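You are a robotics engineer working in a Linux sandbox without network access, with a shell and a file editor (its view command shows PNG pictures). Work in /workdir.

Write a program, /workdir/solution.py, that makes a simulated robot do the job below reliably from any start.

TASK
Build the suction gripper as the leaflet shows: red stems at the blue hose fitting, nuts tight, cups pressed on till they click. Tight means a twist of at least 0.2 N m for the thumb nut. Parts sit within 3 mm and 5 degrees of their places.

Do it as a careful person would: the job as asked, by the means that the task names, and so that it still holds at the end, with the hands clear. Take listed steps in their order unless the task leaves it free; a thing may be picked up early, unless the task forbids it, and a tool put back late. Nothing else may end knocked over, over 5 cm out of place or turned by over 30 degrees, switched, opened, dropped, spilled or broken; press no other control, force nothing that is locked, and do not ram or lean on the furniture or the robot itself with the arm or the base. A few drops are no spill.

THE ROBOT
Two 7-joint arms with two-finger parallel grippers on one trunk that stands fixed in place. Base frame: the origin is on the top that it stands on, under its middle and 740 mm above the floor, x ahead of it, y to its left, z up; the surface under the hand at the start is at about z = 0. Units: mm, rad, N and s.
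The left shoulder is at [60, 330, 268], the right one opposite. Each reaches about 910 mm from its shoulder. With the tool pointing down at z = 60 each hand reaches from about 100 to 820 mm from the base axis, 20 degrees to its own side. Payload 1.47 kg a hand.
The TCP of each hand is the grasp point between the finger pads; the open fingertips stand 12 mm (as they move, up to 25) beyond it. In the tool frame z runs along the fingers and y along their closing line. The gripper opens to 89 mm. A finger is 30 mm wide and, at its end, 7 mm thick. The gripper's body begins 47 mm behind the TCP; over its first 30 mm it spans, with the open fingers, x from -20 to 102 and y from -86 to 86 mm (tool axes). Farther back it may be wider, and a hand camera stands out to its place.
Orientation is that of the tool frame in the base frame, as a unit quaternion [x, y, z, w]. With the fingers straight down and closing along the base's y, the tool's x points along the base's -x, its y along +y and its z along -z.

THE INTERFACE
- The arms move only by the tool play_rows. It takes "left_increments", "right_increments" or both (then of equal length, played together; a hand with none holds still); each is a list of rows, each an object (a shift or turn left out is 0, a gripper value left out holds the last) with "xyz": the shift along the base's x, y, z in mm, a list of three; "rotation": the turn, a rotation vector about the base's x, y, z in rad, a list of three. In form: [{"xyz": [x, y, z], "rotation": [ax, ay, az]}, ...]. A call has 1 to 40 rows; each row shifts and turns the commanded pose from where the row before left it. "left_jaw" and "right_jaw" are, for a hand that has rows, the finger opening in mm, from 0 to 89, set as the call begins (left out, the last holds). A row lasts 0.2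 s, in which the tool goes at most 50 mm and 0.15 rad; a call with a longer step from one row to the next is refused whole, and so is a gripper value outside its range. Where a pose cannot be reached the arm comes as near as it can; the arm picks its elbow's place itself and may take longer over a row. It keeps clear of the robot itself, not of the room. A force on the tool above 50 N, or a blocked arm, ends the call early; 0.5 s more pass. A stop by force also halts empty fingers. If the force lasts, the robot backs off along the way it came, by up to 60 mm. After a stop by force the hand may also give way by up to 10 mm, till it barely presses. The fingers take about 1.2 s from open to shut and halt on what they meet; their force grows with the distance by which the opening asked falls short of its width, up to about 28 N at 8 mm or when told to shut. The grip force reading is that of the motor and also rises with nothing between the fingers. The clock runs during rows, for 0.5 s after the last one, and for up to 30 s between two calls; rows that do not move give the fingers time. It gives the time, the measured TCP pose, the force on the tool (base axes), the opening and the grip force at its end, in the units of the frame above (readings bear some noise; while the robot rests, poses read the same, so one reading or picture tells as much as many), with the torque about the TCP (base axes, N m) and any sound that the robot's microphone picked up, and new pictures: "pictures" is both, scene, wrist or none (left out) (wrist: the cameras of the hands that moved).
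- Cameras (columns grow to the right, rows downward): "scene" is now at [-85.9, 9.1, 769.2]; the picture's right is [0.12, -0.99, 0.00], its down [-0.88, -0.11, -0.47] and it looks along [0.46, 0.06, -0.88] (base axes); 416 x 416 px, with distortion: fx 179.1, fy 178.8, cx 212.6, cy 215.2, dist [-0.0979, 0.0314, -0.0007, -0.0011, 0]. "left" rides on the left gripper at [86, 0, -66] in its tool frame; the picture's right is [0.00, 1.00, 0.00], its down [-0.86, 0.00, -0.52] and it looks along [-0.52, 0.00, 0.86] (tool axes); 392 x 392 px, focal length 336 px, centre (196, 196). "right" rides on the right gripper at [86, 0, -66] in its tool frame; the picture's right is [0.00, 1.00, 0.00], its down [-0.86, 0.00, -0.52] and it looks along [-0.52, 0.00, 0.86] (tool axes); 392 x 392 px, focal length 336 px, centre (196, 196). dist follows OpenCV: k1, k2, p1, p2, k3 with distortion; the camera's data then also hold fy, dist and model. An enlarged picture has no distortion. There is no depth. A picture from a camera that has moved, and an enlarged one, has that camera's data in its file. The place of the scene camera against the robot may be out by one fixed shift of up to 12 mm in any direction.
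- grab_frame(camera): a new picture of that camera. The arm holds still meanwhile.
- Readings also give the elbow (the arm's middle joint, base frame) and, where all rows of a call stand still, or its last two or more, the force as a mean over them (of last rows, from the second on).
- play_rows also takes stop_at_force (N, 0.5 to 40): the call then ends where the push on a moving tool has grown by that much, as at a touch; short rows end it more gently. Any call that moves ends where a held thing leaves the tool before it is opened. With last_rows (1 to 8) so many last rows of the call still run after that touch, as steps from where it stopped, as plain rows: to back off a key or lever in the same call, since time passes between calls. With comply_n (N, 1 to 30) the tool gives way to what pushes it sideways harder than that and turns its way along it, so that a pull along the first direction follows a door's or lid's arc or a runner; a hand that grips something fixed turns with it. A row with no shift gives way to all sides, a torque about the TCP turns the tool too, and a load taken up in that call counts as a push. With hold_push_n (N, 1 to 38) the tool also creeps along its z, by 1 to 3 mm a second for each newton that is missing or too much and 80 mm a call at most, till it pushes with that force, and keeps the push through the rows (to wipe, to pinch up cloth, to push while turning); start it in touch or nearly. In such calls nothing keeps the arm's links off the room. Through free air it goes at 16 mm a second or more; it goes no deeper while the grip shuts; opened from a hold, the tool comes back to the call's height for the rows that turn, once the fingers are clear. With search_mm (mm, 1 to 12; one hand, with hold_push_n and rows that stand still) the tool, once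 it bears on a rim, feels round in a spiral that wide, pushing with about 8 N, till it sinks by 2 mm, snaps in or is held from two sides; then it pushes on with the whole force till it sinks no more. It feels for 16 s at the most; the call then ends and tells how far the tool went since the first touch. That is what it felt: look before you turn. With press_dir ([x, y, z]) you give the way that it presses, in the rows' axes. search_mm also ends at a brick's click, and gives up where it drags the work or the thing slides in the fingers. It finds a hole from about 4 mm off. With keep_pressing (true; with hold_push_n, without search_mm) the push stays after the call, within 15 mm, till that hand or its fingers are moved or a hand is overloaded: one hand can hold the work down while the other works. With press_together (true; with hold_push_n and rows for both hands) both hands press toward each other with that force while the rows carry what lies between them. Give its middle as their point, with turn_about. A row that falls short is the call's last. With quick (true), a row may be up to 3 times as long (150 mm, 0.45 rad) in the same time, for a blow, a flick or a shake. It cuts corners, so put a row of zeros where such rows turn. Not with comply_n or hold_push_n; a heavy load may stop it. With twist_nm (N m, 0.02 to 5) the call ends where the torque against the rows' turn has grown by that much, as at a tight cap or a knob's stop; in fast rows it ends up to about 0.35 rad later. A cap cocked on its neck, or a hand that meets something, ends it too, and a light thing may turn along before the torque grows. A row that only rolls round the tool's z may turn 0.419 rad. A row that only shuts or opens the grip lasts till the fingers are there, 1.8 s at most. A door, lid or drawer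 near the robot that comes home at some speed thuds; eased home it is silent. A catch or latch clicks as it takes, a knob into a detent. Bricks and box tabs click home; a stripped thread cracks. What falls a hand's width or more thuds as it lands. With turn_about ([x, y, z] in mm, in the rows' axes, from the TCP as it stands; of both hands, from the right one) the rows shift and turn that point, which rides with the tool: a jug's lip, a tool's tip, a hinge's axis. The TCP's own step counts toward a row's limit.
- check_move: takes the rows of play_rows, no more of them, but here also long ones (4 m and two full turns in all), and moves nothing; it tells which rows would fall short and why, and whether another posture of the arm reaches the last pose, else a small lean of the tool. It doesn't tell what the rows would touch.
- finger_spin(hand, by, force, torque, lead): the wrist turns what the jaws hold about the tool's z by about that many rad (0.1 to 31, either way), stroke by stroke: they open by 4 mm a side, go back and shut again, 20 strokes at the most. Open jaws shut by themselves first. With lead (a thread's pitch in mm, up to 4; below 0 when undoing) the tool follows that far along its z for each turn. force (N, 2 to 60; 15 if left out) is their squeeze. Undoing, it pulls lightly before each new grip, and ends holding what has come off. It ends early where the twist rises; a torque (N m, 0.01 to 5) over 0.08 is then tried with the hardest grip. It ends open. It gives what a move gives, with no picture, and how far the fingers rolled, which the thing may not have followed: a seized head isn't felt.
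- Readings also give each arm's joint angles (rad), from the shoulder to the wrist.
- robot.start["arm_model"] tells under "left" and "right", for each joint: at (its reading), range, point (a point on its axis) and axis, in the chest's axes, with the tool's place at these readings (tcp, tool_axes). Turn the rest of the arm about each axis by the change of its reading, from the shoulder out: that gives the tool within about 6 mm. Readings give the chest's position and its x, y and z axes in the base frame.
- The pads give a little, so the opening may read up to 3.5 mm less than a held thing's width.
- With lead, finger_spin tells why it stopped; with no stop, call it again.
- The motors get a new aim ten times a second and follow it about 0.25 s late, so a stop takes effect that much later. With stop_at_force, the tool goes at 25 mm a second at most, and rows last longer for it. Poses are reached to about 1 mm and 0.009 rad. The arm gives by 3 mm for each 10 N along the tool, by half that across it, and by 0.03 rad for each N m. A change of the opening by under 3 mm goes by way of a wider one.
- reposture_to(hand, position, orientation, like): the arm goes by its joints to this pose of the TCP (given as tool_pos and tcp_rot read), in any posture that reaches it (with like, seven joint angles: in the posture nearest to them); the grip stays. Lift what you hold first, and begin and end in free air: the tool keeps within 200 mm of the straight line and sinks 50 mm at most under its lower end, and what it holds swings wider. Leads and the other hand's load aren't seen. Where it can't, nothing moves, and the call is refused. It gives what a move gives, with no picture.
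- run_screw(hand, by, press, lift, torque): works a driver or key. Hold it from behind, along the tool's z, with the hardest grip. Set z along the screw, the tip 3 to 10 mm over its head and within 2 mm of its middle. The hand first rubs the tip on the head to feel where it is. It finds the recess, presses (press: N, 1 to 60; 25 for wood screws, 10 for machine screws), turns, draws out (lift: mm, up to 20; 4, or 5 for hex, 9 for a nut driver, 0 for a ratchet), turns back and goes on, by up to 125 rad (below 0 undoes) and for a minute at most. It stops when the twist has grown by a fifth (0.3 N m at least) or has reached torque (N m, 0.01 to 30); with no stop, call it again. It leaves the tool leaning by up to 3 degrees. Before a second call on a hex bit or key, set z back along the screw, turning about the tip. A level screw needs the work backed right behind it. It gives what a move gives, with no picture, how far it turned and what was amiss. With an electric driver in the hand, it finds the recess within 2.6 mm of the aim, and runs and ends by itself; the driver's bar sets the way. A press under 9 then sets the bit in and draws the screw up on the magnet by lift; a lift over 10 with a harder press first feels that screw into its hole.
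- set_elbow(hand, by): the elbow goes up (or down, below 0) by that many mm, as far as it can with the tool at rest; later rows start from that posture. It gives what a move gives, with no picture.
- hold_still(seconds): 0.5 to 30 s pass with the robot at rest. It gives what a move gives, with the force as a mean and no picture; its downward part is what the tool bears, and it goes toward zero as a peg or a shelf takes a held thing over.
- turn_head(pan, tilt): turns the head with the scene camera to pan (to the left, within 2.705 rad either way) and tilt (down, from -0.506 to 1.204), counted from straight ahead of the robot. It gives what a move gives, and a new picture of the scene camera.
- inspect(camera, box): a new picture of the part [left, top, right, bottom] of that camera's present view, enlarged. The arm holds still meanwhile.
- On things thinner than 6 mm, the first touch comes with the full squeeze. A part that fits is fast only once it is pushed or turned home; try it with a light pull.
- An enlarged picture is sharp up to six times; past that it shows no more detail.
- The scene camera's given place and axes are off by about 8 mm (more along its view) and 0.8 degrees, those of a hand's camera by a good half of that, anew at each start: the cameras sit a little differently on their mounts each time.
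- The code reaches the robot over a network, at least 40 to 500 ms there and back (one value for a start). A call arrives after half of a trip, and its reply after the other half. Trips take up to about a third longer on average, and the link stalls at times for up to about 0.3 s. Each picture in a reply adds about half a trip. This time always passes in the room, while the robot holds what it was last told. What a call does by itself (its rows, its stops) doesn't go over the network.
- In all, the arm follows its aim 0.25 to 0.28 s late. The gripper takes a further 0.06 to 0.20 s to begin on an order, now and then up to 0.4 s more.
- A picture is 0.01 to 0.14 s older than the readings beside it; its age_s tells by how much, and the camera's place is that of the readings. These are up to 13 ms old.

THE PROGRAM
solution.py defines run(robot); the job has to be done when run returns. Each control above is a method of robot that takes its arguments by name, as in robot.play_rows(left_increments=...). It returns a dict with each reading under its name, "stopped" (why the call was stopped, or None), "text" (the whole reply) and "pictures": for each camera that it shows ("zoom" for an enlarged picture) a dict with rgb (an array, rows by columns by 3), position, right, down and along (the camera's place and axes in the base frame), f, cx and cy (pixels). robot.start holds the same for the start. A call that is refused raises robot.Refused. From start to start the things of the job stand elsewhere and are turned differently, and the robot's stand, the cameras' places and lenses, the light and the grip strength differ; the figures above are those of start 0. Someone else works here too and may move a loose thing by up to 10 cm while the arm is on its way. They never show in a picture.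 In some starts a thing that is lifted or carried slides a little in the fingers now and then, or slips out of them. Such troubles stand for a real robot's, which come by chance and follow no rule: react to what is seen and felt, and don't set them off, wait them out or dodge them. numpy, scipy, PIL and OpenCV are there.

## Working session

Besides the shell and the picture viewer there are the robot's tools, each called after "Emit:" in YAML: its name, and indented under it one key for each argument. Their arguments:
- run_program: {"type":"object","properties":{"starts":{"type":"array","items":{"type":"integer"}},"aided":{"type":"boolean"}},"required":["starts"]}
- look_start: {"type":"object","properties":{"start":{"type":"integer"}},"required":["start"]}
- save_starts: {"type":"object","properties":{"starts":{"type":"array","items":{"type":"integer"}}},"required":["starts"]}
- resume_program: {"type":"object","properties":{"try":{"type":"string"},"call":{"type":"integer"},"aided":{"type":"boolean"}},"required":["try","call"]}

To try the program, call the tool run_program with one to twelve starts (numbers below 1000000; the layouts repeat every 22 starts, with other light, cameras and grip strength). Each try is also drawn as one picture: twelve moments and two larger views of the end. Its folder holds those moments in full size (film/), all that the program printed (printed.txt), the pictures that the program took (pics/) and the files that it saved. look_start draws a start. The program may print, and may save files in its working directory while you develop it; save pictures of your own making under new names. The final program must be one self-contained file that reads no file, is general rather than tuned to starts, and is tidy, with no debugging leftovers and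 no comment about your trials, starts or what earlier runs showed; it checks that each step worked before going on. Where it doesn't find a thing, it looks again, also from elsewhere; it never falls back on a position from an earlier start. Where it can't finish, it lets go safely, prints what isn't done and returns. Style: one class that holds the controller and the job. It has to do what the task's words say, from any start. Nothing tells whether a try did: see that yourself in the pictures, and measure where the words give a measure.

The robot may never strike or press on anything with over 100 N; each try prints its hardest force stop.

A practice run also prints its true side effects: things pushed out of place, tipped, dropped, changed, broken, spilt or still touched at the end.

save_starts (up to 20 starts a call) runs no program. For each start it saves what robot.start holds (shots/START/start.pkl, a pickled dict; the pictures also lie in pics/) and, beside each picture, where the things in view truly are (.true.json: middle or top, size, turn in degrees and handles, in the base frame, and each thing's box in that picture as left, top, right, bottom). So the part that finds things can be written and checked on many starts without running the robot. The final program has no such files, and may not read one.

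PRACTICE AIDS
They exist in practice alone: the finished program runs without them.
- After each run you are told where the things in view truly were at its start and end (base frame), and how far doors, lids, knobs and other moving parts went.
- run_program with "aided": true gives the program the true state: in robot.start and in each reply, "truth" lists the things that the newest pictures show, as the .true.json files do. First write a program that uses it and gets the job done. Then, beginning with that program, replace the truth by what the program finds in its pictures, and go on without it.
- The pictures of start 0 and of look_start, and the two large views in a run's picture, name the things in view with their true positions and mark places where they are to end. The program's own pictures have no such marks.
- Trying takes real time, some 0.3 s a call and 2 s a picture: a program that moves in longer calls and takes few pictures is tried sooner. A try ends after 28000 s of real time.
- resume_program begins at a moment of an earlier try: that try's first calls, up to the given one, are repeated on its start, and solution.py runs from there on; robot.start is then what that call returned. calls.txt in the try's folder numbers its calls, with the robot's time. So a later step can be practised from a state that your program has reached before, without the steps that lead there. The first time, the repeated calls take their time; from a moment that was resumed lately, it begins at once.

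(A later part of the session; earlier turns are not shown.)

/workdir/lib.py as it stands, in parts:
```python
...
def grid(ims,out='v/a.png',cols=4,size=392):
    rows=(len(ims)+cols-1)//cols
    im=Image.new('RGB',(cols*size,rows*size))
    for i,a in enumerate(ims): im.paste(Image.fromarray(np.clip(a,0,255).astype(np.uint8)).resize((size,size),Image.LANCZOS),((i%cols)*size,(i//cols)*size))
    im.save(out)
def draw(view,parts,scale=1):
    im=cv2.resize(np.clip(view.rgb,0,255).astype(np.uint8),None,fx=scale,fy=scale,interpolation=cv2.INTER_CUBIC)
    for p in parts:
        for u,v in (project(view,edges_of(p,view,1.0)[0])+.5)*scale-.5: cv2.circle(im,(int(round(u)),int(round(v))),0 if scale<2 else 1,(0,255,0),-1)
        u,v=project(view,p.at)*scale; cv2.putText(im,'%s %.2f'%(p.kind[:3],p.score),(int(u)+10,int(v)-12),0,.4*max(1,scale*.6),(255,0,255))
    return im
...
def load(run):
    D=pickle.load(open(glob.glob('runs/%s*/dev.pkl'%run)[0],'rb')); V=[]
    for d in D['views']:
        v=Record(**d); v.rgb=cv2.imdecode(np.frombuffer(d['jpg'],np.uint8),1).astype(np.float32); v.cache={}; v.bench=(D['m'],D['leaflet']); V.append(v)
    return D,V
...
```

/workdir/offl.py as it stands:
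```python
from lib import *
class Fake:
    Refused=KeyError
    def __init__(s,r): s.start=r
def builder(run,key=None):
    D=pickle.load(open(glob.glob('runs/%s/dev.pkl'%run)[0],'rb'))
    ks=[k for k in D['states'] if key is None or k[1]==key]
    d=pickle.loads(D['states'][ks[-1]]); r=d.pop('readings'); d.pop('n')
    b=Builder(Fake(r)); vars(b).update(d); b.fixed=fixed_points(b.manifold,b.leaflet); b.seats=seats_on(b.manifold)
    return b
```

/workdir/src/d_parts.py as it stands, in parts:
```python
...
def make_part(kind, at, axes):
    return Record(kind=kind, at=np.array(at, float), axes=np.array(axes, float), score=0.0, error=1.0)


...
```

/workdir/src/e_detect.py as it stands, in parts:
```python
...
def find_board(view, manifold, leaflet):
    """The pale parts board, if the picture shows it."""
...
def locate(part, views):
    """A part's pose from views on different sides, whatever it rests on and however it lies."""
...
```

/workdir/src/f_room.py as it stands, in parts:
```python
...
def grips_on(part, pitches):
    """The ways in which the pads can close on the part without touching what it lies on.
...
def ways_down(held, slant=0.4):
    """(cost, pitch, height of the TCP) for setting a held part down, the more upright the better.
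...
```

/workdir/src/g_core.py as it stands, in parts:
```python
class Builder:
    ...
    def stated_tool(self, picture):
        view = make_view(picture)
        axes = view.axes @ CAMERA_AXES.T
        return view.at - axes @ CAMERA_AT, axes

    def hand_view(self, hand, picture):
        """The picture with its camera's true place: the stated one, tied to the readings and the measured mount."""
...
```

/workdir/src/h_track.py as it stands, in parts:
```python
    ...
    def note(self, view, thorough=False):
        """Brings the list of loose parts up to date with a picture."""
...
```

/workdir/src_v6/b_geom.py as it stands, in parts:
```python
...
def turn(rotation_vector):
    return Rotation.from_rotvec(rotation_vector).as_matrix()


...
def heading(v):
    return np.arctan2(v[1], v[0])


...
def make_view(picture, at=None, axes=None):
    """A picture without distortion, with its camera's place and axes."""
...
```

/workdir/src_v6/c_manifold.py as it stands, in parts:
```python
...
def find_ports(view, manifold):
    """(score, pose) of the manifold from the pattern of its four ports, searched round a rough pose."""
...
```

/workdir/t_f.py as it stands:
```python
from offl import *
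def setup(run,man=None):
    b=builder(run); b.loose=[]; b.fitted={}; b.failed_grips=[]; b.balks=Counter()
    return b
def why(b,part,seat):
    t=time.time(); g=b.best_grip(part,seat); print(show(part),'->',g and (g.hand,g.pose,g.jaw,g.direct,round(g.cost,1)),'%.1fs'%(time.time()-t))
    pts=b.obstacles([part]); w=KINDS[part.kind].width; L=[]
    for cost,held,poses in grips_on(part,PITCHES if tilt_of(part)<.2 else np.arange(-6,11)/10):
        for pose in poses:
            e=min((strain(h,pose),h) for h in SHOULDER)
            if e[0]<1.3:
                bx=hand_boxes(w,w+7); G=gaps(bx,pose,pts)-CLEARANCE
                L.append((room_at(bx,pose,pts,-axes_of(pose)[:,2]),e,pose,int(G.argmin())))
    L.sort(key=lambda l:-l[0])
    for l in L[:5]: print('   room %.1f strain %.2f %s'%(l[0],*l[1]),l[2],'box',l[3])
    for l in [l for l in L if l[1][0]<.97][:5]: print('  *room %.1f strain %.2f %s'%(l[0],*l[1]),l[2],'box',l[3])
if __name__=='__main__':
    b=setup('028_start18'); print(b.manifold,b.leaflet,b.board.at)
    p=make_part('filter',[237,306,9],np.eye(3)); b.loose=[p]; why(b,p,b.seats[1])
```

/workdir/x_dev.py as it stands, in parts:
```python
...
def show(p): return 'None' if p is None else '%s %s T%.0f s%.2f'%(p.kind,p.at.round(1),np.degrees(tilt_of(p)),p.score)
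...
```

View /workdir/v/m.png

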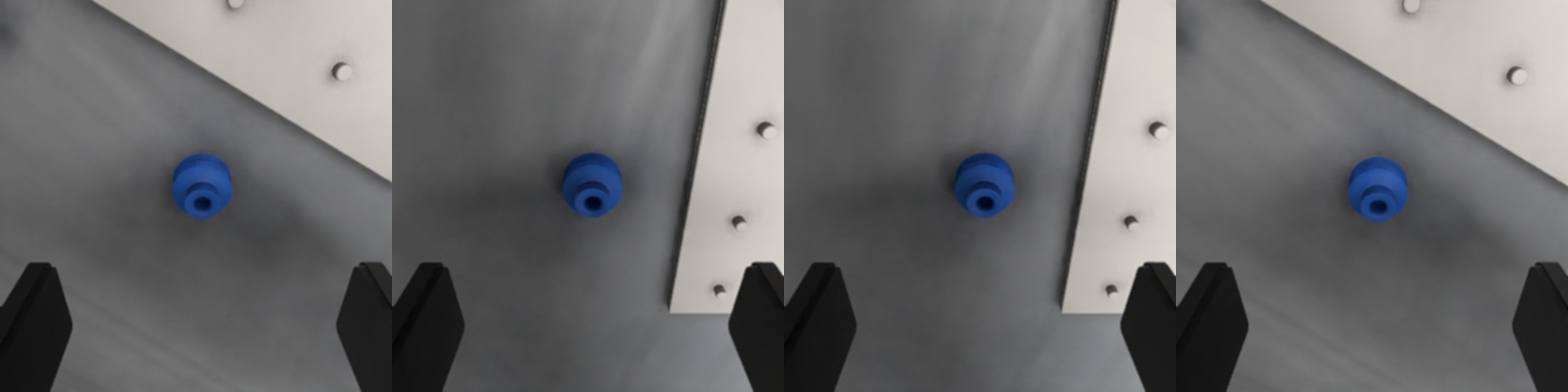

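```bash
cd /workdir && ls runs/016_start9; cat > t_g.py <<'E'
from t_f import *
b=setup('016_start9'); print(b.manifold,b.leaflet,b.board.at)
b.fitted={n:b.seats[n] for n in range(17)}
b.taken_from={}
p=make_part('cup',[295,50,13],turn(np.array([np.pi,0,0]))); b.loose=[p]; why(b,p,b.seats[17])
G=list(grips_on(p,np.arange(-6,11)/10)); print(len(G))
for cost,held,poses in G[:90:3]: print(round(cost,2),poses[0],held.at,ways_down(held,.3)[:1],ways_down(held,.4)[:1])
E
python t_g.py; sed -n 1060,1113p runs/033_start889/calls.txt | tr '\n' ';'
```

```text
calls.txt
dev.pkl
film
film.png
log.txt
pics
printed.txt
solution.py
[ 302.01 -209.88    1.57] [ 489.5  -329.78    0.11] [186.38  15.5    5.  ]
cup [295.  50.  13.] tilt 180.0 az -90 sc 0.00 -> ('left', array([304.25,  52.48,  30.35,   3.4 ,  -0.6 ]), 48.6, False, np.float64(15.6)) 1.2s
   room 46.5 strain 0.00 left [310.64  54.19  29.38   3.4   -0.3 ] box 0
   room 46.5 strain 0.05 left [310.64  54.19  29.38   0.26   0.3 ] box 0
   room 45.8 strain 0.00 left [307.98  53.48  28.49   3.4   -0.2 ] box 0
   room 45.8 strain 0.01 left [307.98  53.48  28.49   0.26   0.2 ] box 0
   room 45.6 strain 0.00 left [305.66  52.86  27.34   3.4   -0.1 ] box 0
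  *room 46.5 strain 0.00 left [310.64  54.19  29.38   3.4   -0.3 ] box 0
  *room 46.5 strain 0.05 left [310.64  54.19  29.38   0.26   0.3 ] box 0
  *room 45.8 strain 0.00 left [307.98  53.48  28.49   3.4   -0.2 ] box 0
  *room 45.8 strain 0.01 left [307.98  53.48  28.49   0.26   0.2 ] box 0
  *room 45.6 strain 0.00 left [305.66  52.86  27.34   3.4   -0.1 ] box 0
56
1.95 [285.43  50.    30.35   0.    -0.6 ] [ 1.89  0.   19.73] [(np.float64(10.385527189301543), np.float64(0.9), np.float64(28.644413482516565))] [(np.float64(10.385527189301543), np.float64(0.9), np.float64(28.644413482516565))]
1.62 [288.23  50.    30.31   0.    -0.5 ] [ 2.36  0.   18.44] [(np.float64(11.21358408709773), np.float64(0.9), np.float64(28.644413482516565))] [(np.float64(11.21358408709773), np.float64(0.9), np.float64(28.644413482516565))]
1.28 [290.92  50.    29.99   0.    -0.4 ] [ 2.86  0.   17.24] [(np.float64(12.257005400430245), np.float64(0.95), np.float64(28.11982317522408))] [(np.float64(12.09552943031585), np.float64(0.9), np.float64(28.644413482516565))]
0.95 [293.47  50.    29.38   0.    -0.3 ] [ 3.37  0.   16.1 ] [(np.float64(13.385534126326196), np.float64(1.05), np.float64(26.87026532691478))] [(np.float64(13.154043754759249), np.float64(0.95), np.float64(28.11982317522408))]
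2.12 [278.81  50.    29.38   0.    -0.3 ] [-10.63   0.    20.43] [(np.float64(12.344320194120373), np.float64(1.15), np.float64(36.289107487014476))] [(np.float64(12.344320194120373), np.float64(1.15), np.float64(36.289107487014476))]
1.08 [285.64  50.    28.49   0.    -0.2 ] [-6.09  0.   17.04] [(np.float64(13.144320194120374), np.float64(1.15), np.float64(31.762169480845195))] [(np.float64(13.144320194120374), np.float64(1.15), np.float64(31.762169480845195))]
0.22 [293.01  50.    27.34   0.    -0.1 ] [-0.55  0.   14.46] [(np.float64(17.7293732252102), np.float64(-0.1), np.float64(27.35791695570706))] [(np.float64(13.944320194120372), np.float64(1.15), np.float64(26.451013730135763))]
0.76 [302.06  50.    27.34   0.    -0.1 ] [ 8.45  0.   13.56] [(np.float64(17.7293732252102), np.float64(-0.1), np.float64(27.35791695570706))] [(np.float64(16.85170300032809), np.float64(1.15), np.float64(26.174077204638166))]
0.3 [300.    50.    25.92   0.     0.  ] [ 5.    0.   12.92] [(np.float64(17.679940159945783), np.float64(0.0), np.float64(25.944099772151617))] [(np.float64(17.679940159945783), np.float64(0.0), np.float64(25.944099772151617))]
0.54 [286.    50.    25.92   0.     0.  ] [-9.    0.   12.92] [(np.float64(17.679940159945783), np.float64(0.0), np.float64(25.944099772151617))] [(np.float64(17.679940159945783), np.float64(0.0), np.float64(25.944099772151617))]
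0.52 [291.97  50.    27.34   0.     0.1 ] [-4.45  0.   13.96] [(np.float64(17.7293732252102), np.float64(0.1), np.float64(27.35791695570706))] [(np.float64(17.7293732252102), np.float64(0.1), np.float64(27.35791695570706))]
0.55 [299.26  50.    28.49   0.     0.2 ] [ 1.09  0.   16.03] [(np.float64(17.77767808562791), np.float64(0.2), np.float64(28.510372879698828))] [(np.float64(17.77767808562791), np.float64(0.2), np.float64(28.510372879698828))]
1.56 [308.44  50.    28.49   0.     0.2 ] [10.09  0.   17.85] [(np.float64(17.77767808562791), np.float64(0.2), np.float64(28.510372879698828))] [(np.float64(17.77767808562791), np.float64(0.2), np.float64(28.510372879698828))]
1.65 [307.    50.    29.38   0.     0.3 ] [ 6.63  0.   19.2 ] [(np.float64(17.824871884949843), np.float64(0.3), np.float64(29.38995258548566))] [(np.float64(17.824871884949843), np.float64(0.3), np.float64(29.38995258548566))]
0.96 [292.35  50.    29.38   0.     0.3 ] [-7.37  0.   14.86] [(np.float64(17.824871884949843), np.float64(0.3), np.float64(29.38995258548566))] [(np.float64(17.824871884949843), np.float64(0.3), np.float64(29.38995258548566))]
1.29 [294.74  50.    29.99   0.     0.4 ] [-6.86  0.   15.55] [(np.float64(17.871458676442582), np.float64(0.4), np.float64(29.989229409122373))] [(np.float64(17.871458676442582), np.float64(0.4), np.float64(29.989229409122373))]
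1.39 [297.21  50.    30.31   0.     0.5 ] [-6.36  0.   16.25] [(np.float64(17.921458795651873), np.float64(0.5), np.float64(30.31360270416378))] [(np.float64(17.921458795651873), np.float64(0.5), np.float64(30.31360270416378))]
2.28 [307.5  50.   30.1   0.    0.7] [-1.46  0.   21.13] [(np.float64(12.519320194120374), np.float64(-0.7), np.float64(33.986429007162755))] [(np.float64(12.519320194120374), np.float64(-0.7), np.float64(33.986429007162755))]
2.26 [307.29  50.    28.74   0.     0.9 ] [-4.69  0.   19.41] [(np.float64(11.069320194120374), np.float64(-0.6), np.float64(31.051158333239094))] [(np.float64(11.069320194120374), np.float64(-0.6), np.float64(31.051158333239094))]
1060 1962.9 s grab_frame;1061 1993.2 s check_move;1062 1994.1 s play_rows;1063 1994.2 s grab_frame;1064 1995.6 s check_move;1065 1998.1 s play_rows;1066 1998.3 s grab_frame;1067 2028.5 s check_move;1068 2029.4 s play_rows;1069 2029.6 s grab_frame;1070 2031.0 s check_move;1071 2033.5 s play_rows;1072 2033.7 s grab_frame;1073 2064.0 s check_move;1074 2064.8 s play_rows;1075 2065.0 s grab_frame;1076 2066.4 s check_move;1077 2068.9 s play_rows;1078 2069.1 s grab_frame;1079 2099.4 s check_move;1080 2100.2 s play_rows;1081 2100.4 s grab_frame;1082 2101.8 s check_move;1083 2104.3 s play_rows;1084 2104.4 s grab_frame;1085 2134.7 s check_move;1086 2135.6 s play_rows;1087 2135.8 s grab_frame;1088 2137.2 s check_move;1089 2139.7 s play_rows;1090 2139.9 s grab_frame;1091 2170.1 s check_move;1092 2171.0 s play_rows;1093 2171.2 s grab_frame;1094 2172.7 s check_move;1095 2175.1 s play_rows;1096 2175.3 s grab_frame;1097 2205.6 s check_move;1098 2206.4 s play_rows;1099 2206.6 s grab_frame;1100 2208.1 s check_move;1101 2210.6 s play_rows;1102 2210.7 s grab_frame;1103 2241.0 s check_move;1104 2241.9 s play_rows;1105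 2242.1 s grab_frame;1106 2243.5 s check_move;1107 2245.9 s play_rows;1108 2246.1 s grab_frame;1109 2276.4 s check_move;1110 2277.3 s play_rows;1111 2277.4 s grab_frame;1112 2278.9 s check_move;1113 2281.3 s play_rows;
```

```bash
cd /workdir && python - <<'E'
import glob,cv2,numpy as np
f=sorted(glob.glob('runs/033_start889/pics/*.png'),key=lambda s:int(s.split('/')[-1].split('_')[0]))
f=f[-88:-40]
L=[]
for x in f:
    im=cv2.resize(cv2.imread(x),(240,240)); cv2.putText(im,x.split('/')[-1][:-4],(4,16),0,.5,(0,255,255),1); L.append(im)
cv2.imwrite('v/m.png',np.vstack([np.hstack(L[i:i+8]) for i in range(0,48,8)]))
E
cat src/e_detect.py
```

```text
def on_bench(points, manifold):
    """Whether the points lie on the stretch of bench where the kit is laid out."""
    local = (points - np.r_[manifold[:2], 0]) @ turn(UP * manifold[2])
    return (np.abs(local[..., 0]) < 760) & (np.abs(local[..., 1]) < 380)


def crosses(eye, point, part):
    """Whether the line of sight to a point runs through a part."""
    return np.linalg.norm(np.cross(part_points(part) - eye, unit(point - eye)), axis=1).min() < 3.0


def separation(part, other):
    """The distance from a part's middle to another's; a bar counts along its whole length."""
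    local = (part.at - other.at) @ other.axes
    return np.linalg.norm(local - [np.clip(local[0], -95, 95) * (other.kind == "bar"), 0, 0])


def merit(part):
    """The score, less a little for the rarer ways to lie."""
    return part.score - (tilt_of(part) > 0.5) * (0.02 if part.kind == "cup" else 0.15)


def find_board(view, manifold, leaflet):
    """The pale parts board, if the picture shows it."""
    x, y = KINDS["board"].half
    rims = [((x / 2 - 4, 0), (i * x / 2, j * y), (0, 4 * j)) for i, j in CORNERS]
    rims += [((0, y / 2 - 4), (i * x, j * y / 2), (4 * i, 0)) for i, j in CORNERS]

    def rate(flat):
        steps = [box_mean(flat, 4, *size, *np.subtract(place, out)) - box_mean(flat, 4, *size, *np.add(place, out))
                 for size, place, out in rims]
        busy = box_mean(np.minimum(np.hypot(*np.gradient(flat)) / 0.06, 1), 4, x - 12, y - 12)
        return np.sqrt(np.clip(steps, 0, 0.15)).mean(0) * (1.3 - busy)

    middle = on_plane(view, np.full(2, len(view.rgb) / 2), SLAB_Z)
    boards = []
    for _, pose in scan(view, [log_grey(view)], middle, 280, SLAB_Z, 4.0, np.arange(0, np.pi, 0.05), rate)[:60]:
        board = make_part("board", np.r_[pose[:2], SLAB_Z / 2], turn(UP * pose[2]))
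        if out_of_sight(view.at, part_points(board), manifold, leaflet).mean() < 0.15:
            boards.append(fit_part(board, [view], RESTING, reaches=(7, 5, 3, 2)))
    return max((board for board in boards if board.score > 0.55), key=merit, default=None)


def floors_at(view, pixel, manifold, taken):
    """The heights of what a part seen at this pixel may rest on: the manifold's plate, a bar, or else the bench."""
    tops = [(np.r_[manifold[:2], PLATE_Z], turn(UP * manifold[2]), PLATE_HALF)]
    tops += [(bar.at + UP * SLAB_Z / 2, bar.axes, KINDS["bar"].half) for bar in taken if bar.kind == "bar"]
    return [at[2] for at, axes, half in tops
            if np.all(np.abs((on_plane(view, pixel, at[2] + 8) - at) @ axes)[:2] < np.add(half, 3))] or [0.0]


def detect(view, kinds, manifold, leaflet, taken=(), toppled=False):
    """The loose parts of these kinds that a picture shows, the surest first.

    taken: the parts that are accounted for. toppled: whether grey stems may be lying, and bars be on the manifold.
    """
    found = []
    for kind in kinds:
        if kind == "bar":
            frame = np.array([[0.2, 0.25], [0.8, 0.25], [0.2, 0.8], [0.8, 0.8]]) * len(view.rgb)
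            corners = on_plane(view, frame, SLAB_Z)
            middle = corners.mean(0)
            bars = find_bars(view, middle, min(1.3 * np.linalg.norm(corners - middle, axis=1).max(), 260), 0.0)
            if toppled and in_picture(view, project(view, np.r_[manifold[:2], PLATE_Z])):
                bars += [bar for bar in find_bars(view, manifold, 70, PLATE_Z)
                         if abs((bar.at[:2] - manifold[:2]) @ level(manifold[2] + np.pi / 2)[:2]) < ROW_Y / 2]
            found += [bar for bar in bars if out_of_sight(view.at, part_points(bar), manifold, leaflet).mean() < 0.3]
            continue
        for pixel, reach, floor in ((pixel, reach, floor) for pixel, reach in candidates(view, kind)
                                    for floor in floors_at(view, pixel, manifold, taken)):
            place = on_plane(view, pixel, floor + min(height_of(kind) / 2, 12))[None]
            if np.linalg.norm(place - view.at) > 1100 or not on_bench(place, manifold)[0]:
                continue
            if out_of_sight(view.at, place, manifold, leaflet)[0] or masked(view, place)[0]:
                continue
            guesses = match(view, kind, pixel, reach, floor, toppled or KINDS[kind].hue is not None)
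            found += [fit_part(guess, [view], RESTING) for guess in guesses[:4]
                      if guess.score > max(0.2, 0.8 * guesses[0].score)]
    kept = []
    for part in sorted(found, key=lambda part: -merit(part)):
        alike = [other for other in [*taken, *kept] if other.kind == part.kind]
        before = [other for other in [*taken, *kept] if other.kind != "bar" or is_among(other, taken)]
        if part.score < 0.3 or any(separation(part, other) < 1.6 * radius_of(part.kind) for other in alike):
            continue
        if part.kind == "bar" or merit(part) > 0.75 or not any(crosses(view.at, part.at, other) for other in before):
            kept.append(part)
    return kept


def locate(part, views):
    """A part's pose from views on different sides, whatever it rests on and however it lies."""
    if KINDS[part.kind].half:
        return fit_part(part, views, (8, 8, 2, 0.01, 0.02, 0.1), part.axes, reaches=(6, 4, 3, 2, 1.2, 1))
    floor, guesses = part.at[2] - hang(part.kind, part.axes), [part]
    for view in views[-2:]:
        reach = 12 * view.f / np.linalg.norm(part.at - view.at)
        for z in (0.0, SLAB_Z) if floor < 25 else (floor,):
            guesses += match(view, part.kind, project(view, part.at), reach, z)[:4]
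    fits = sorted((fit_part(guess, views, (5, 5, 3, 0.15, 0.15, 0.3)) for guess in guesses), key=lambda p: -p.score)

    def support(fit):
        inner = [edges.borne for edges in (seek_edges(fit, view, 1.5, grey=True) for view in views)
                 if edges is not None]
        sunk = max(0.0, hang(fit.kind, fit.axes) - fit.at[2] - 1)
        return merit(fit) + 0.6 * np.mean([borne.mean() for borne in inner] or [0]) - 0.1 * sunk

    best = max((fit for fit in fits if fit.score >= fits[0].score - 0.15), key=support)
    if np.sin(tilt_of(best)) < 0.2:
        upright = make_part(best.kind, best.at, np.diag([1, *np.sign(best.axes[2, [2, 2]])]))
        upright = fit_part(upright, views, (5, 5, 3, 0.002, 0.002, 1), reaches=(2, 1.2, 1))
        best = upright if upright.score > best.score - 0.1 else best
    for z in (0.0, SLAB_Z, PLATE_Z, PLATE_Z + SPACER + SLAB_Z):
        if abs(best.at[2] - hang(best.kind, best.axes) - z) < 1.8:
            best.at[2] = z + hang(best.kind, best.axes)
            best = fit_part(best, views, RESTING, reaches=(1.2, 1))
    return best


def is_bare(view, place, taken):
    """Whether the picture shows plain bench round a place."""
    grey, places, seen = top_view(view, log_grey(view), (*place[:2], 0), 44, 44, 0, 1.0)
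    points = places.reshape(-1, 3)
    seen = seen.ravel() & (np.linalg.norm(points - place, axis=1) < 44) & ~masked(view, points)
    for part in taken:
        if np.linalg.norm(part.at - view.at) < 200:
            seen &= cKDTree(rays(view, project(view, part_points(part)))).query(unit(points - view.at))[0] > 0.04
    seen = ndimage.binary_erosion(seen.reshape(grey.shape), iterations=4)
    slope = ndimage.gaussian_gradient_magnitude(grey, 1.0)
    return seen.sum() > 2000 and np.sum(slope[seen] > 0.04) < 12
```

View /workdir/v/m.png

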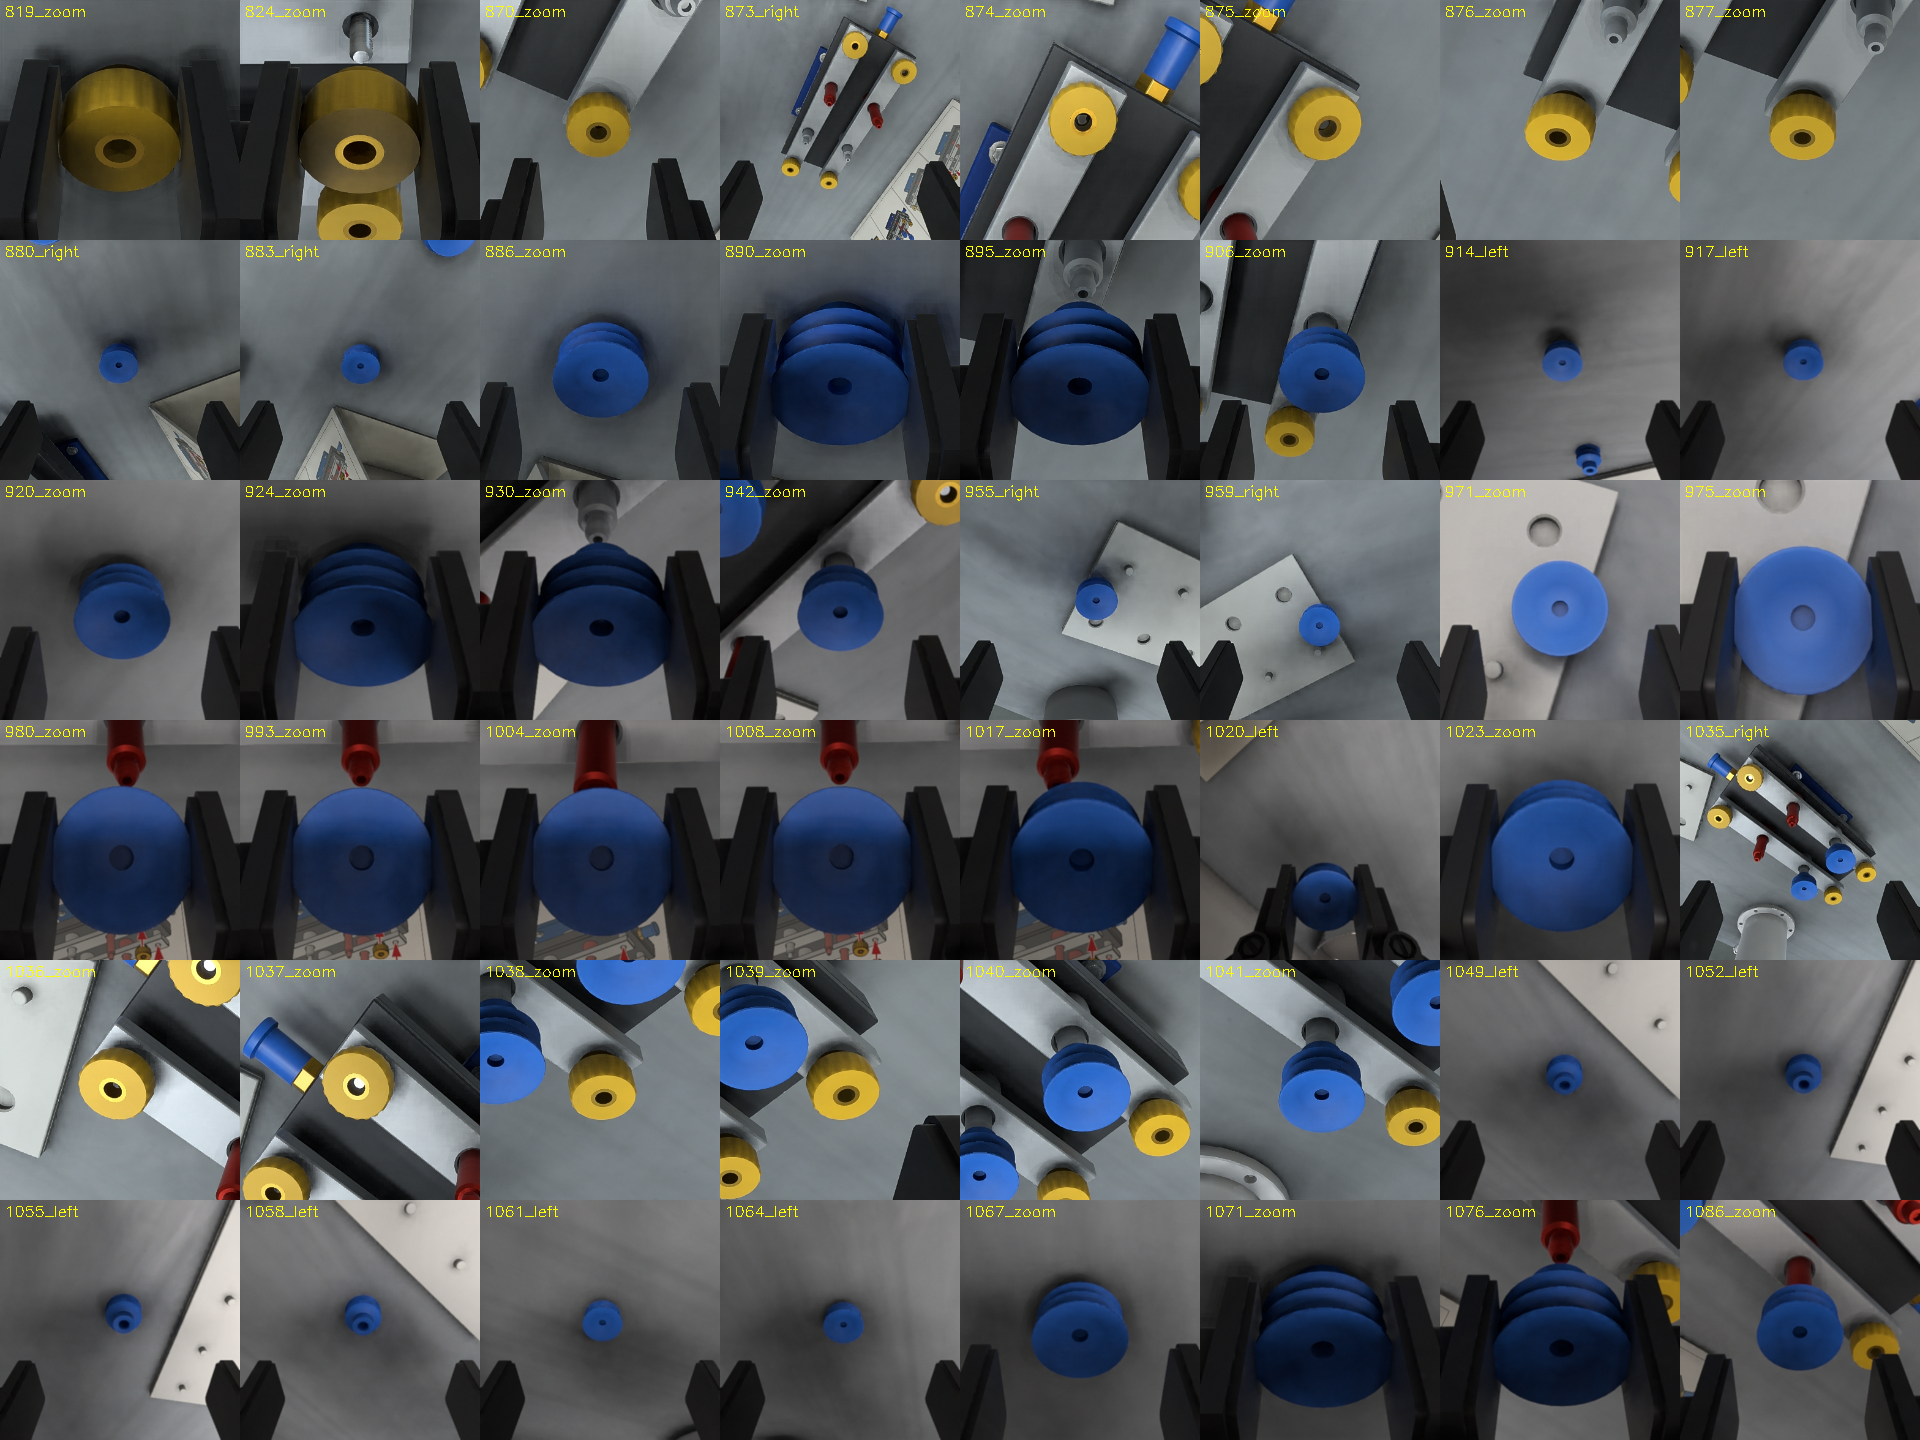

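```bash
cd /workdir && cat lib.py; cat runs/033_start889/pics/1049_left.json | head -c 700; echo; ls runs/033_start889/pics/*.png | sed 's/.*\///' | sort -n | head -50 | tr '\n' ' '; sed -n 1,88p src/b_geom.py
```

```text
import glob,pickle,json,time,sys
from PIL import Image
exec(compile(''.join(open(f).read() for f in sorted(glob.glob('src/[a-y]_*.py'))),'solution.py','exec'))
np.set_printoptions(precision=2,suppress=True,linewidth=200)
def toview(l):
    v=Record(**l); v.rgb=l['rgb'].astype(np.float32); v.cache={}; return v
def grid(ims,out='v/a.png',cols=4,size=392):
    rows=(len(ims)+cols-1)//cols
    im=Image.new('RGB',(cols*size,rows*size))
    for i,a in enumerate(ims): im.paste(Image.fromarray(np.clip(a,0,255).astype(np.uint8)).resize((size,size),Image.LANCZOS),((i%cols)*size,(i//cols)*size))
    im.save(out)
def draw(view,parts,scale=1):
    im=cv2.resize(np.clip(view.rgb,0,255).astype(np.uint8),None,fx=scale,fy=scale,interpolation=cv2.INTER_CUBIC)
    for p in parts:
        for u,v in (project(view,edges_of(p,view,1.0)[0])+.5)*scale-.5: cv2.circle(im,(int(round(u)),int(round(v))),0 if scale<2 else 1,(0,255,0),-1)
        u,v=project(view,p.at)*scale; cv2.putText(im,'%s %.2f'%(p.kind[:3],p.score),(int(u)+10,int(v)-12),0,.4*max(1,scale*.6),(255,0,255))
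    return im
def show(p): return '%s %s tilt %.1f az %.0f sc %.2f'%(p.kind,p.at.round(1),np.degrees(np.arccos(np.clip(p.axes[2,2],-1,1))),np.degrees(heading(p.axes[:,0 if p.kind=='bar' else 2])),p.score)
def load(run):
    D=pickle.load(open(glob.glob('runs/%s*/dev.pkl'%run)[0],'rb')); V=[]
    for d in D['views']:
        v=Record(**d); v.rgb=cv2.imdecode(np.frombuffer(d['jpg'],np.uint8),1).astype(np.float32); v.cache={}; v.bench=(D['m'],D['leaflet']); V.append(v)
    return D,V
def label(im,t):
    im=np.ascontiguousarray(np.clip(im,0,255).astype(np.uint8)); cv2.putText(im,t,(4,14),0,.45,(255,255,0),1); return im
def heldof(v):
    return [carried(p,*v.tool) for p in v.held.values() if p] if hasattr(v,'tool') else []
{"position": [243.1, -32.9, 172.3], "right": [-0.8386, 0.5447, 0.0002], "down": [0.4659, 0.7171, 0.5184], "along": [0.2822, 0.4349, -0.8551], "f": 336.4, "cx": 196.0, "cy": 196.0, "age_s": 0.073}
000_left.png 000_right.png 000_scene.png 004_zoom.png 010_zoom.png 015_zoom.png 020_zoom.png 024_zoom.png 029_zoom.png 034_zoom.png 046_zoom.png 052_zoom.png 057_zoom.png 061_zoom.png 067_zoom.png 074_zoom.png 083_zoom.png 090_zoom.png 091_zoom.png 093_zoom.png 094_zoom.png 095_zoom.png 096_zoom.png 098_zoom.png 099_zoom.png 101_zoom.png 105_left.png 109_left.png 113_zoom.png 117_zoom.png 123_zoom.png 135_zoom.png 142_right.png 145_right.png 149_zoom.png 153_zoom.png 160_zoom.png 170_zoom.png 178_left.png 181_left.png 185_zoom.png 189_zoom.png 195_zoom.png 204_zoom.png 208_left.png 211_left.png 215_zoom.png 219_zoom.png 225_zoom.png 235_zoom.png 

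# ---------------------------------------------------------------------------- geometry
def unit(v):
    return v / np.maximum(np.linalg.norm(v, axis=-1, keepdims=True), 1e-12)


def wrap(angle):
    return (angle + np.pi) % (2 * np.pi) - np.pi


def turn(rotation_vector):
    return Rotation.from_rotvec(rotation_vector).as_matrix()


def rotvec(matrix):
    return Rotation.from_matrix(matrix).as_rotvec()


def heading(v):
    return np.arctan2(v[1], v[0])


def level(yaw):
    return np.array([np.cos(yaw), np.sin(yaw), 0.0])


def tool_axes(yaw, pitch=0.0):
    """Fingers down, the camera looking along `yaw`; `pitch` swings the fingertips towards the camera's side."""
    return turn(UP * yaw) @ turn([0.0, pitch, 0.0]) @ TOOL_DOWN


def on_floor_plan(pose, x, y, z):
    """Points given in the frame of a flat thing at pose (x, y, yaw)."""
    c, s = np.cos(pose[2]), np.sin(pose[2])
    return np.stack(np.broadcast_arrays(pose[0] + c * x - s * y, pose[1] + s * x + c * y, z), -1).astype(float)


def project(view, points):
    q = (points - view.at) @ view.axes
    return view.centre + view.f * q[..., :2] / np.maximum(q[..., 2:], 1.0)


def rays(view, pixels):
    q = (np.asarray(pixels, float) - view.centre) / view.f
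    return unit(q @ view.axes[:, :2].T + view.axes[:, 2])


def on_plane(view, pixels, z):
    d = rays(view, pixels)
    return view.at + d * (z - view.at[2]) / np.minimum(d[..., 2:], -1e-3)


def in_picture(view, pixels, margin=1.0):
    return np.all((pixels >= margin) & (pixels <= np.array(view.rgb.shape[1::-1]) - 1 - margin), -1)


def sample(image, pixels):
    """Bilinear samples of an image at an array (rows, columns, 2) of pixel places."""
    return cv2.remap(image, pixels.astype(np.float32), None, cv2.INTER_LINEAR, borderMode=cv2.BORDER_REPLICATE)


def make_view(picture, at=None, axes=None):
    """A picture without distortion, with its camera's place and axes."""
    rgb = picture["rgb"].astype(np.float32)
    f, centre = float(picture["f"]), np.array([picture["cx"], picture["cy"]]) - 0.5
    if picture.get("dist") is not None:
        lens = np.array([[f, 0, centre[0]], [0, picture.get("fy", f), centre[1]], [0, 0, 1]])
        ideal = np.array([[f, 0, centre[0]], [0, f, centre[1]], [0, 0, 1]])
        rgb = cv2.undistort(rgb, lens, np.array(picture["dist"], float), None, ideal)
    if at is None:
        at = np.array(picture["position"], float)
        axes = Rotation.from_matrix(np.array([picture[k] for k in ("right", "down", "along")]).T).as_matrix()
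    return Record(rgb=rgb, at=at, axes=axes, f=f, centre=centre, cache={})


def log_grey(view):
    if "grey" not in view.cache:
        view.cache["grey"] = np.log(view.rgb.mean(2) + 8.0)
    return view.cache["grey"]


def top_view(view, image, pose, half_x, half_y, z, step):
    """The image resampled on the level plane at z round pose (x, y, yaw); returns it with each sample's place."""
    x, y = np.meshgrid(np.arange(-half_x, half_x + 1e-6, step), np.arange(-half_y, half_y + 1e-6, step))
    places = on_floor_plan(pose, x, y, z)
    pixels = project(view, places)
    return sample(image, pixels), places, in_picture(view, pixels)
```

```bash
cd /workdir && cat > t_r.py <<'E'
from t_f import *
run='033_start889'
def pic(n):
    d=json.load(open('runs/%s/pics/%s.json'%(run,n))); d['rgb']=np.array(Image.open('runs/%s/pics/%s.png'%(run,n)).convert('RGB')); return d
b=setup('016_start9'); b.fitted={}; b.held={'left':None,'right':None}; b.scene_shift=np.zeros(3); b.taken_from={}
v=make_view(pic('090_zoom')); seen=find_ports(v,b.manifold)[1]; sh=np.r_[b.manifold[:2]-seen[:2],0]; print(sh)
ims=[]
for n in '093 094 095 096 098 099 101'.split():
    v=make_view(pic(n+'_zoom')); v.at=v.at+sh
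    if n=='093':
        bd=find_board(v,b.manifold,b.leaflet); print('board',bd and show(bd)); ims.append(draw(v,[bd])); continue
    b.note(v); ims.append(draw(v,b.loose))
for p in b.loose: print(show(p))
grid(ims)
b.fitted={n:b.seats[n] for n in range(17)}
b.loose=[p for p in b.loose if np.linalg.norm(p.at[:2]-[295,50])<60]
V=[]
for n in ('1049_left','1052_left','1055_left','1058_left'):
    v=b.hand_view('left',pic(n)) if 0 else make_view(pic(n)); v.tool=b.stated_tool(pic(n)); v.width=89; v.bench=(b.manifold,b.leaflet); V.append(v)
    b.note(v); print(n,[show(p) for p in b.loose],show(b.board),np.degrees(heading(b.board.axes[:,0])))
p=[p for p in b.loose if p.kind=='cup'][0]
q=locate(p,V[:2]); print(show(q),q.axes); b.loose=[q]; why(b,q,b.seats[17])
E
python t_r.py
```

```text
[-4.89 -5.61  0.  ]
board board [244.7 -19.6   5. ] tilt 0.0 az 9 sc 0.61
cup [456.9 -54.6  13. ] tilt 0.0 az -145 sc 0.95
nut [ 358.3 -391.6    9. ] tilt 0.0 az -73 sc 0.94
filter [ 221.7 -137.9    9. ] tilt 0.0 az 151 sc 0.81
bar [ 415.3 -311.6    5. ] tilt 0.0 az 88 sc 0.79
filter [ 405.  -171.6    9. ] tilt 0.0 az 111 sc 0.70
grey stem [ 340.8 -464.5   24.5] tilt 0.0 az -81 sc 0.83
red stem [ 309.8 -399.1   33.5] tilt 0.0 az -123 sc 0.82
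cup [295.2  53.2  13. ] tilt 180.0 az 129 sc 0.97
filter [386.3 212.6   9. ] tilt 0.0 az -148 sc 0.86
filter [485.7 164.6   9. ] tilt 0.0 az -174 sc 0.86
cup [378.2  79.6  14.4] tilt 59.2 az 26 sc 0.77
bar [351.7  73.1   5. ] tilt 0.0 az 117 sc 0.75
cup [163.4 119.9  13. ] tilt 0.0 az 91 sc 0.81
nut [ 259.3 -549.9    9. ] tilt 0.0 az -93 sc 0.99
nut [ 322.1 -587.     9. ] tilt 0.0 az -92 sc 0.97
grey stem [ 410.7 -565.    24.5] tilt 0.0 az -85 sc 0.83
1049_left ['cup [295.2  53.2  13. ] tilt 180.0 az 129 sc 0.97'] board [186.4  15.5   5. ] tilt 0.1 az 112 sc 0.61 104.91835077131623
1052_left ['cup [295.2  53.2  13. ] tilt 180.0 az 129 sc 0.97'] board [184.5  10.    5. ] tilt 0.1 az 110 sc 0.78 104.9951458157705
1055_left ['cup [295.2  53.2  13. ] tilt 180.0 az 129 sc 0.97'] board [184.6   9.8   5. ] tilt 0.1 az 109 sc 0.78 105.01215975579818
1058_left ['cup [295.2  53.2  13. ] tilt 180.0 az 129 sc 0.97'] board [184.6   9.8   5. ] tilt 0.1 az 109 sc 0.78 105.01215975579818
cup [291.   48.5  13. ] tilt 180.0 az 179 sc 0.61 [[ 1. -0. -0.]
 [-0. -1.  0.]
 [-0. -0. -1.]]
cup [291.   48.5  13. ] tilt 180.0 az 179 sc 0.61 -> ('left', array([300.2 ,  50.97,  30.35,   3.4 ,  -0.6 ]), 48.6, False, np.float64(15.6)) 1.2s
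   room 45.4 strain 0.00 left [306.59  52.68  29.38   3.4   -0.3 ] box 0
   room 45.4 strain 0.04 left [306.59  52.68  29.38   0.26   0.3 ] box 0
   room 44.7 strain 0.00 left [303.93  51.97  28.49   3.4   -0.2 ] box 0
   room 44.7 strain 0.00 left [303.93  51.97  28.49   0.26   0.2 ] box 0
   room 44.5 strain 0.00 left [301.61  51.35  27.34   3.4   -0.1 ] box 0
  *room 45.4 strain 0.00 left [306.59  52.68  29.38   3.4   -0.3 ] box 0
  *room 45.4 strain 0.04 left [306.59  52.68  29.38   0.26   0.3 ] box 0
  *room 44.7 strain 0.00 left [303.93  51.97  28.49   3.4   -0.2 ] box 0
  *room 44.7 strain 0.00 left [303.93  51.97  28.49   0.26   0.2 ] box 0
  *room 44.5 strain 0.00 left [301.61  51.35  27.34   3.4   -0.1 ] box 0
```

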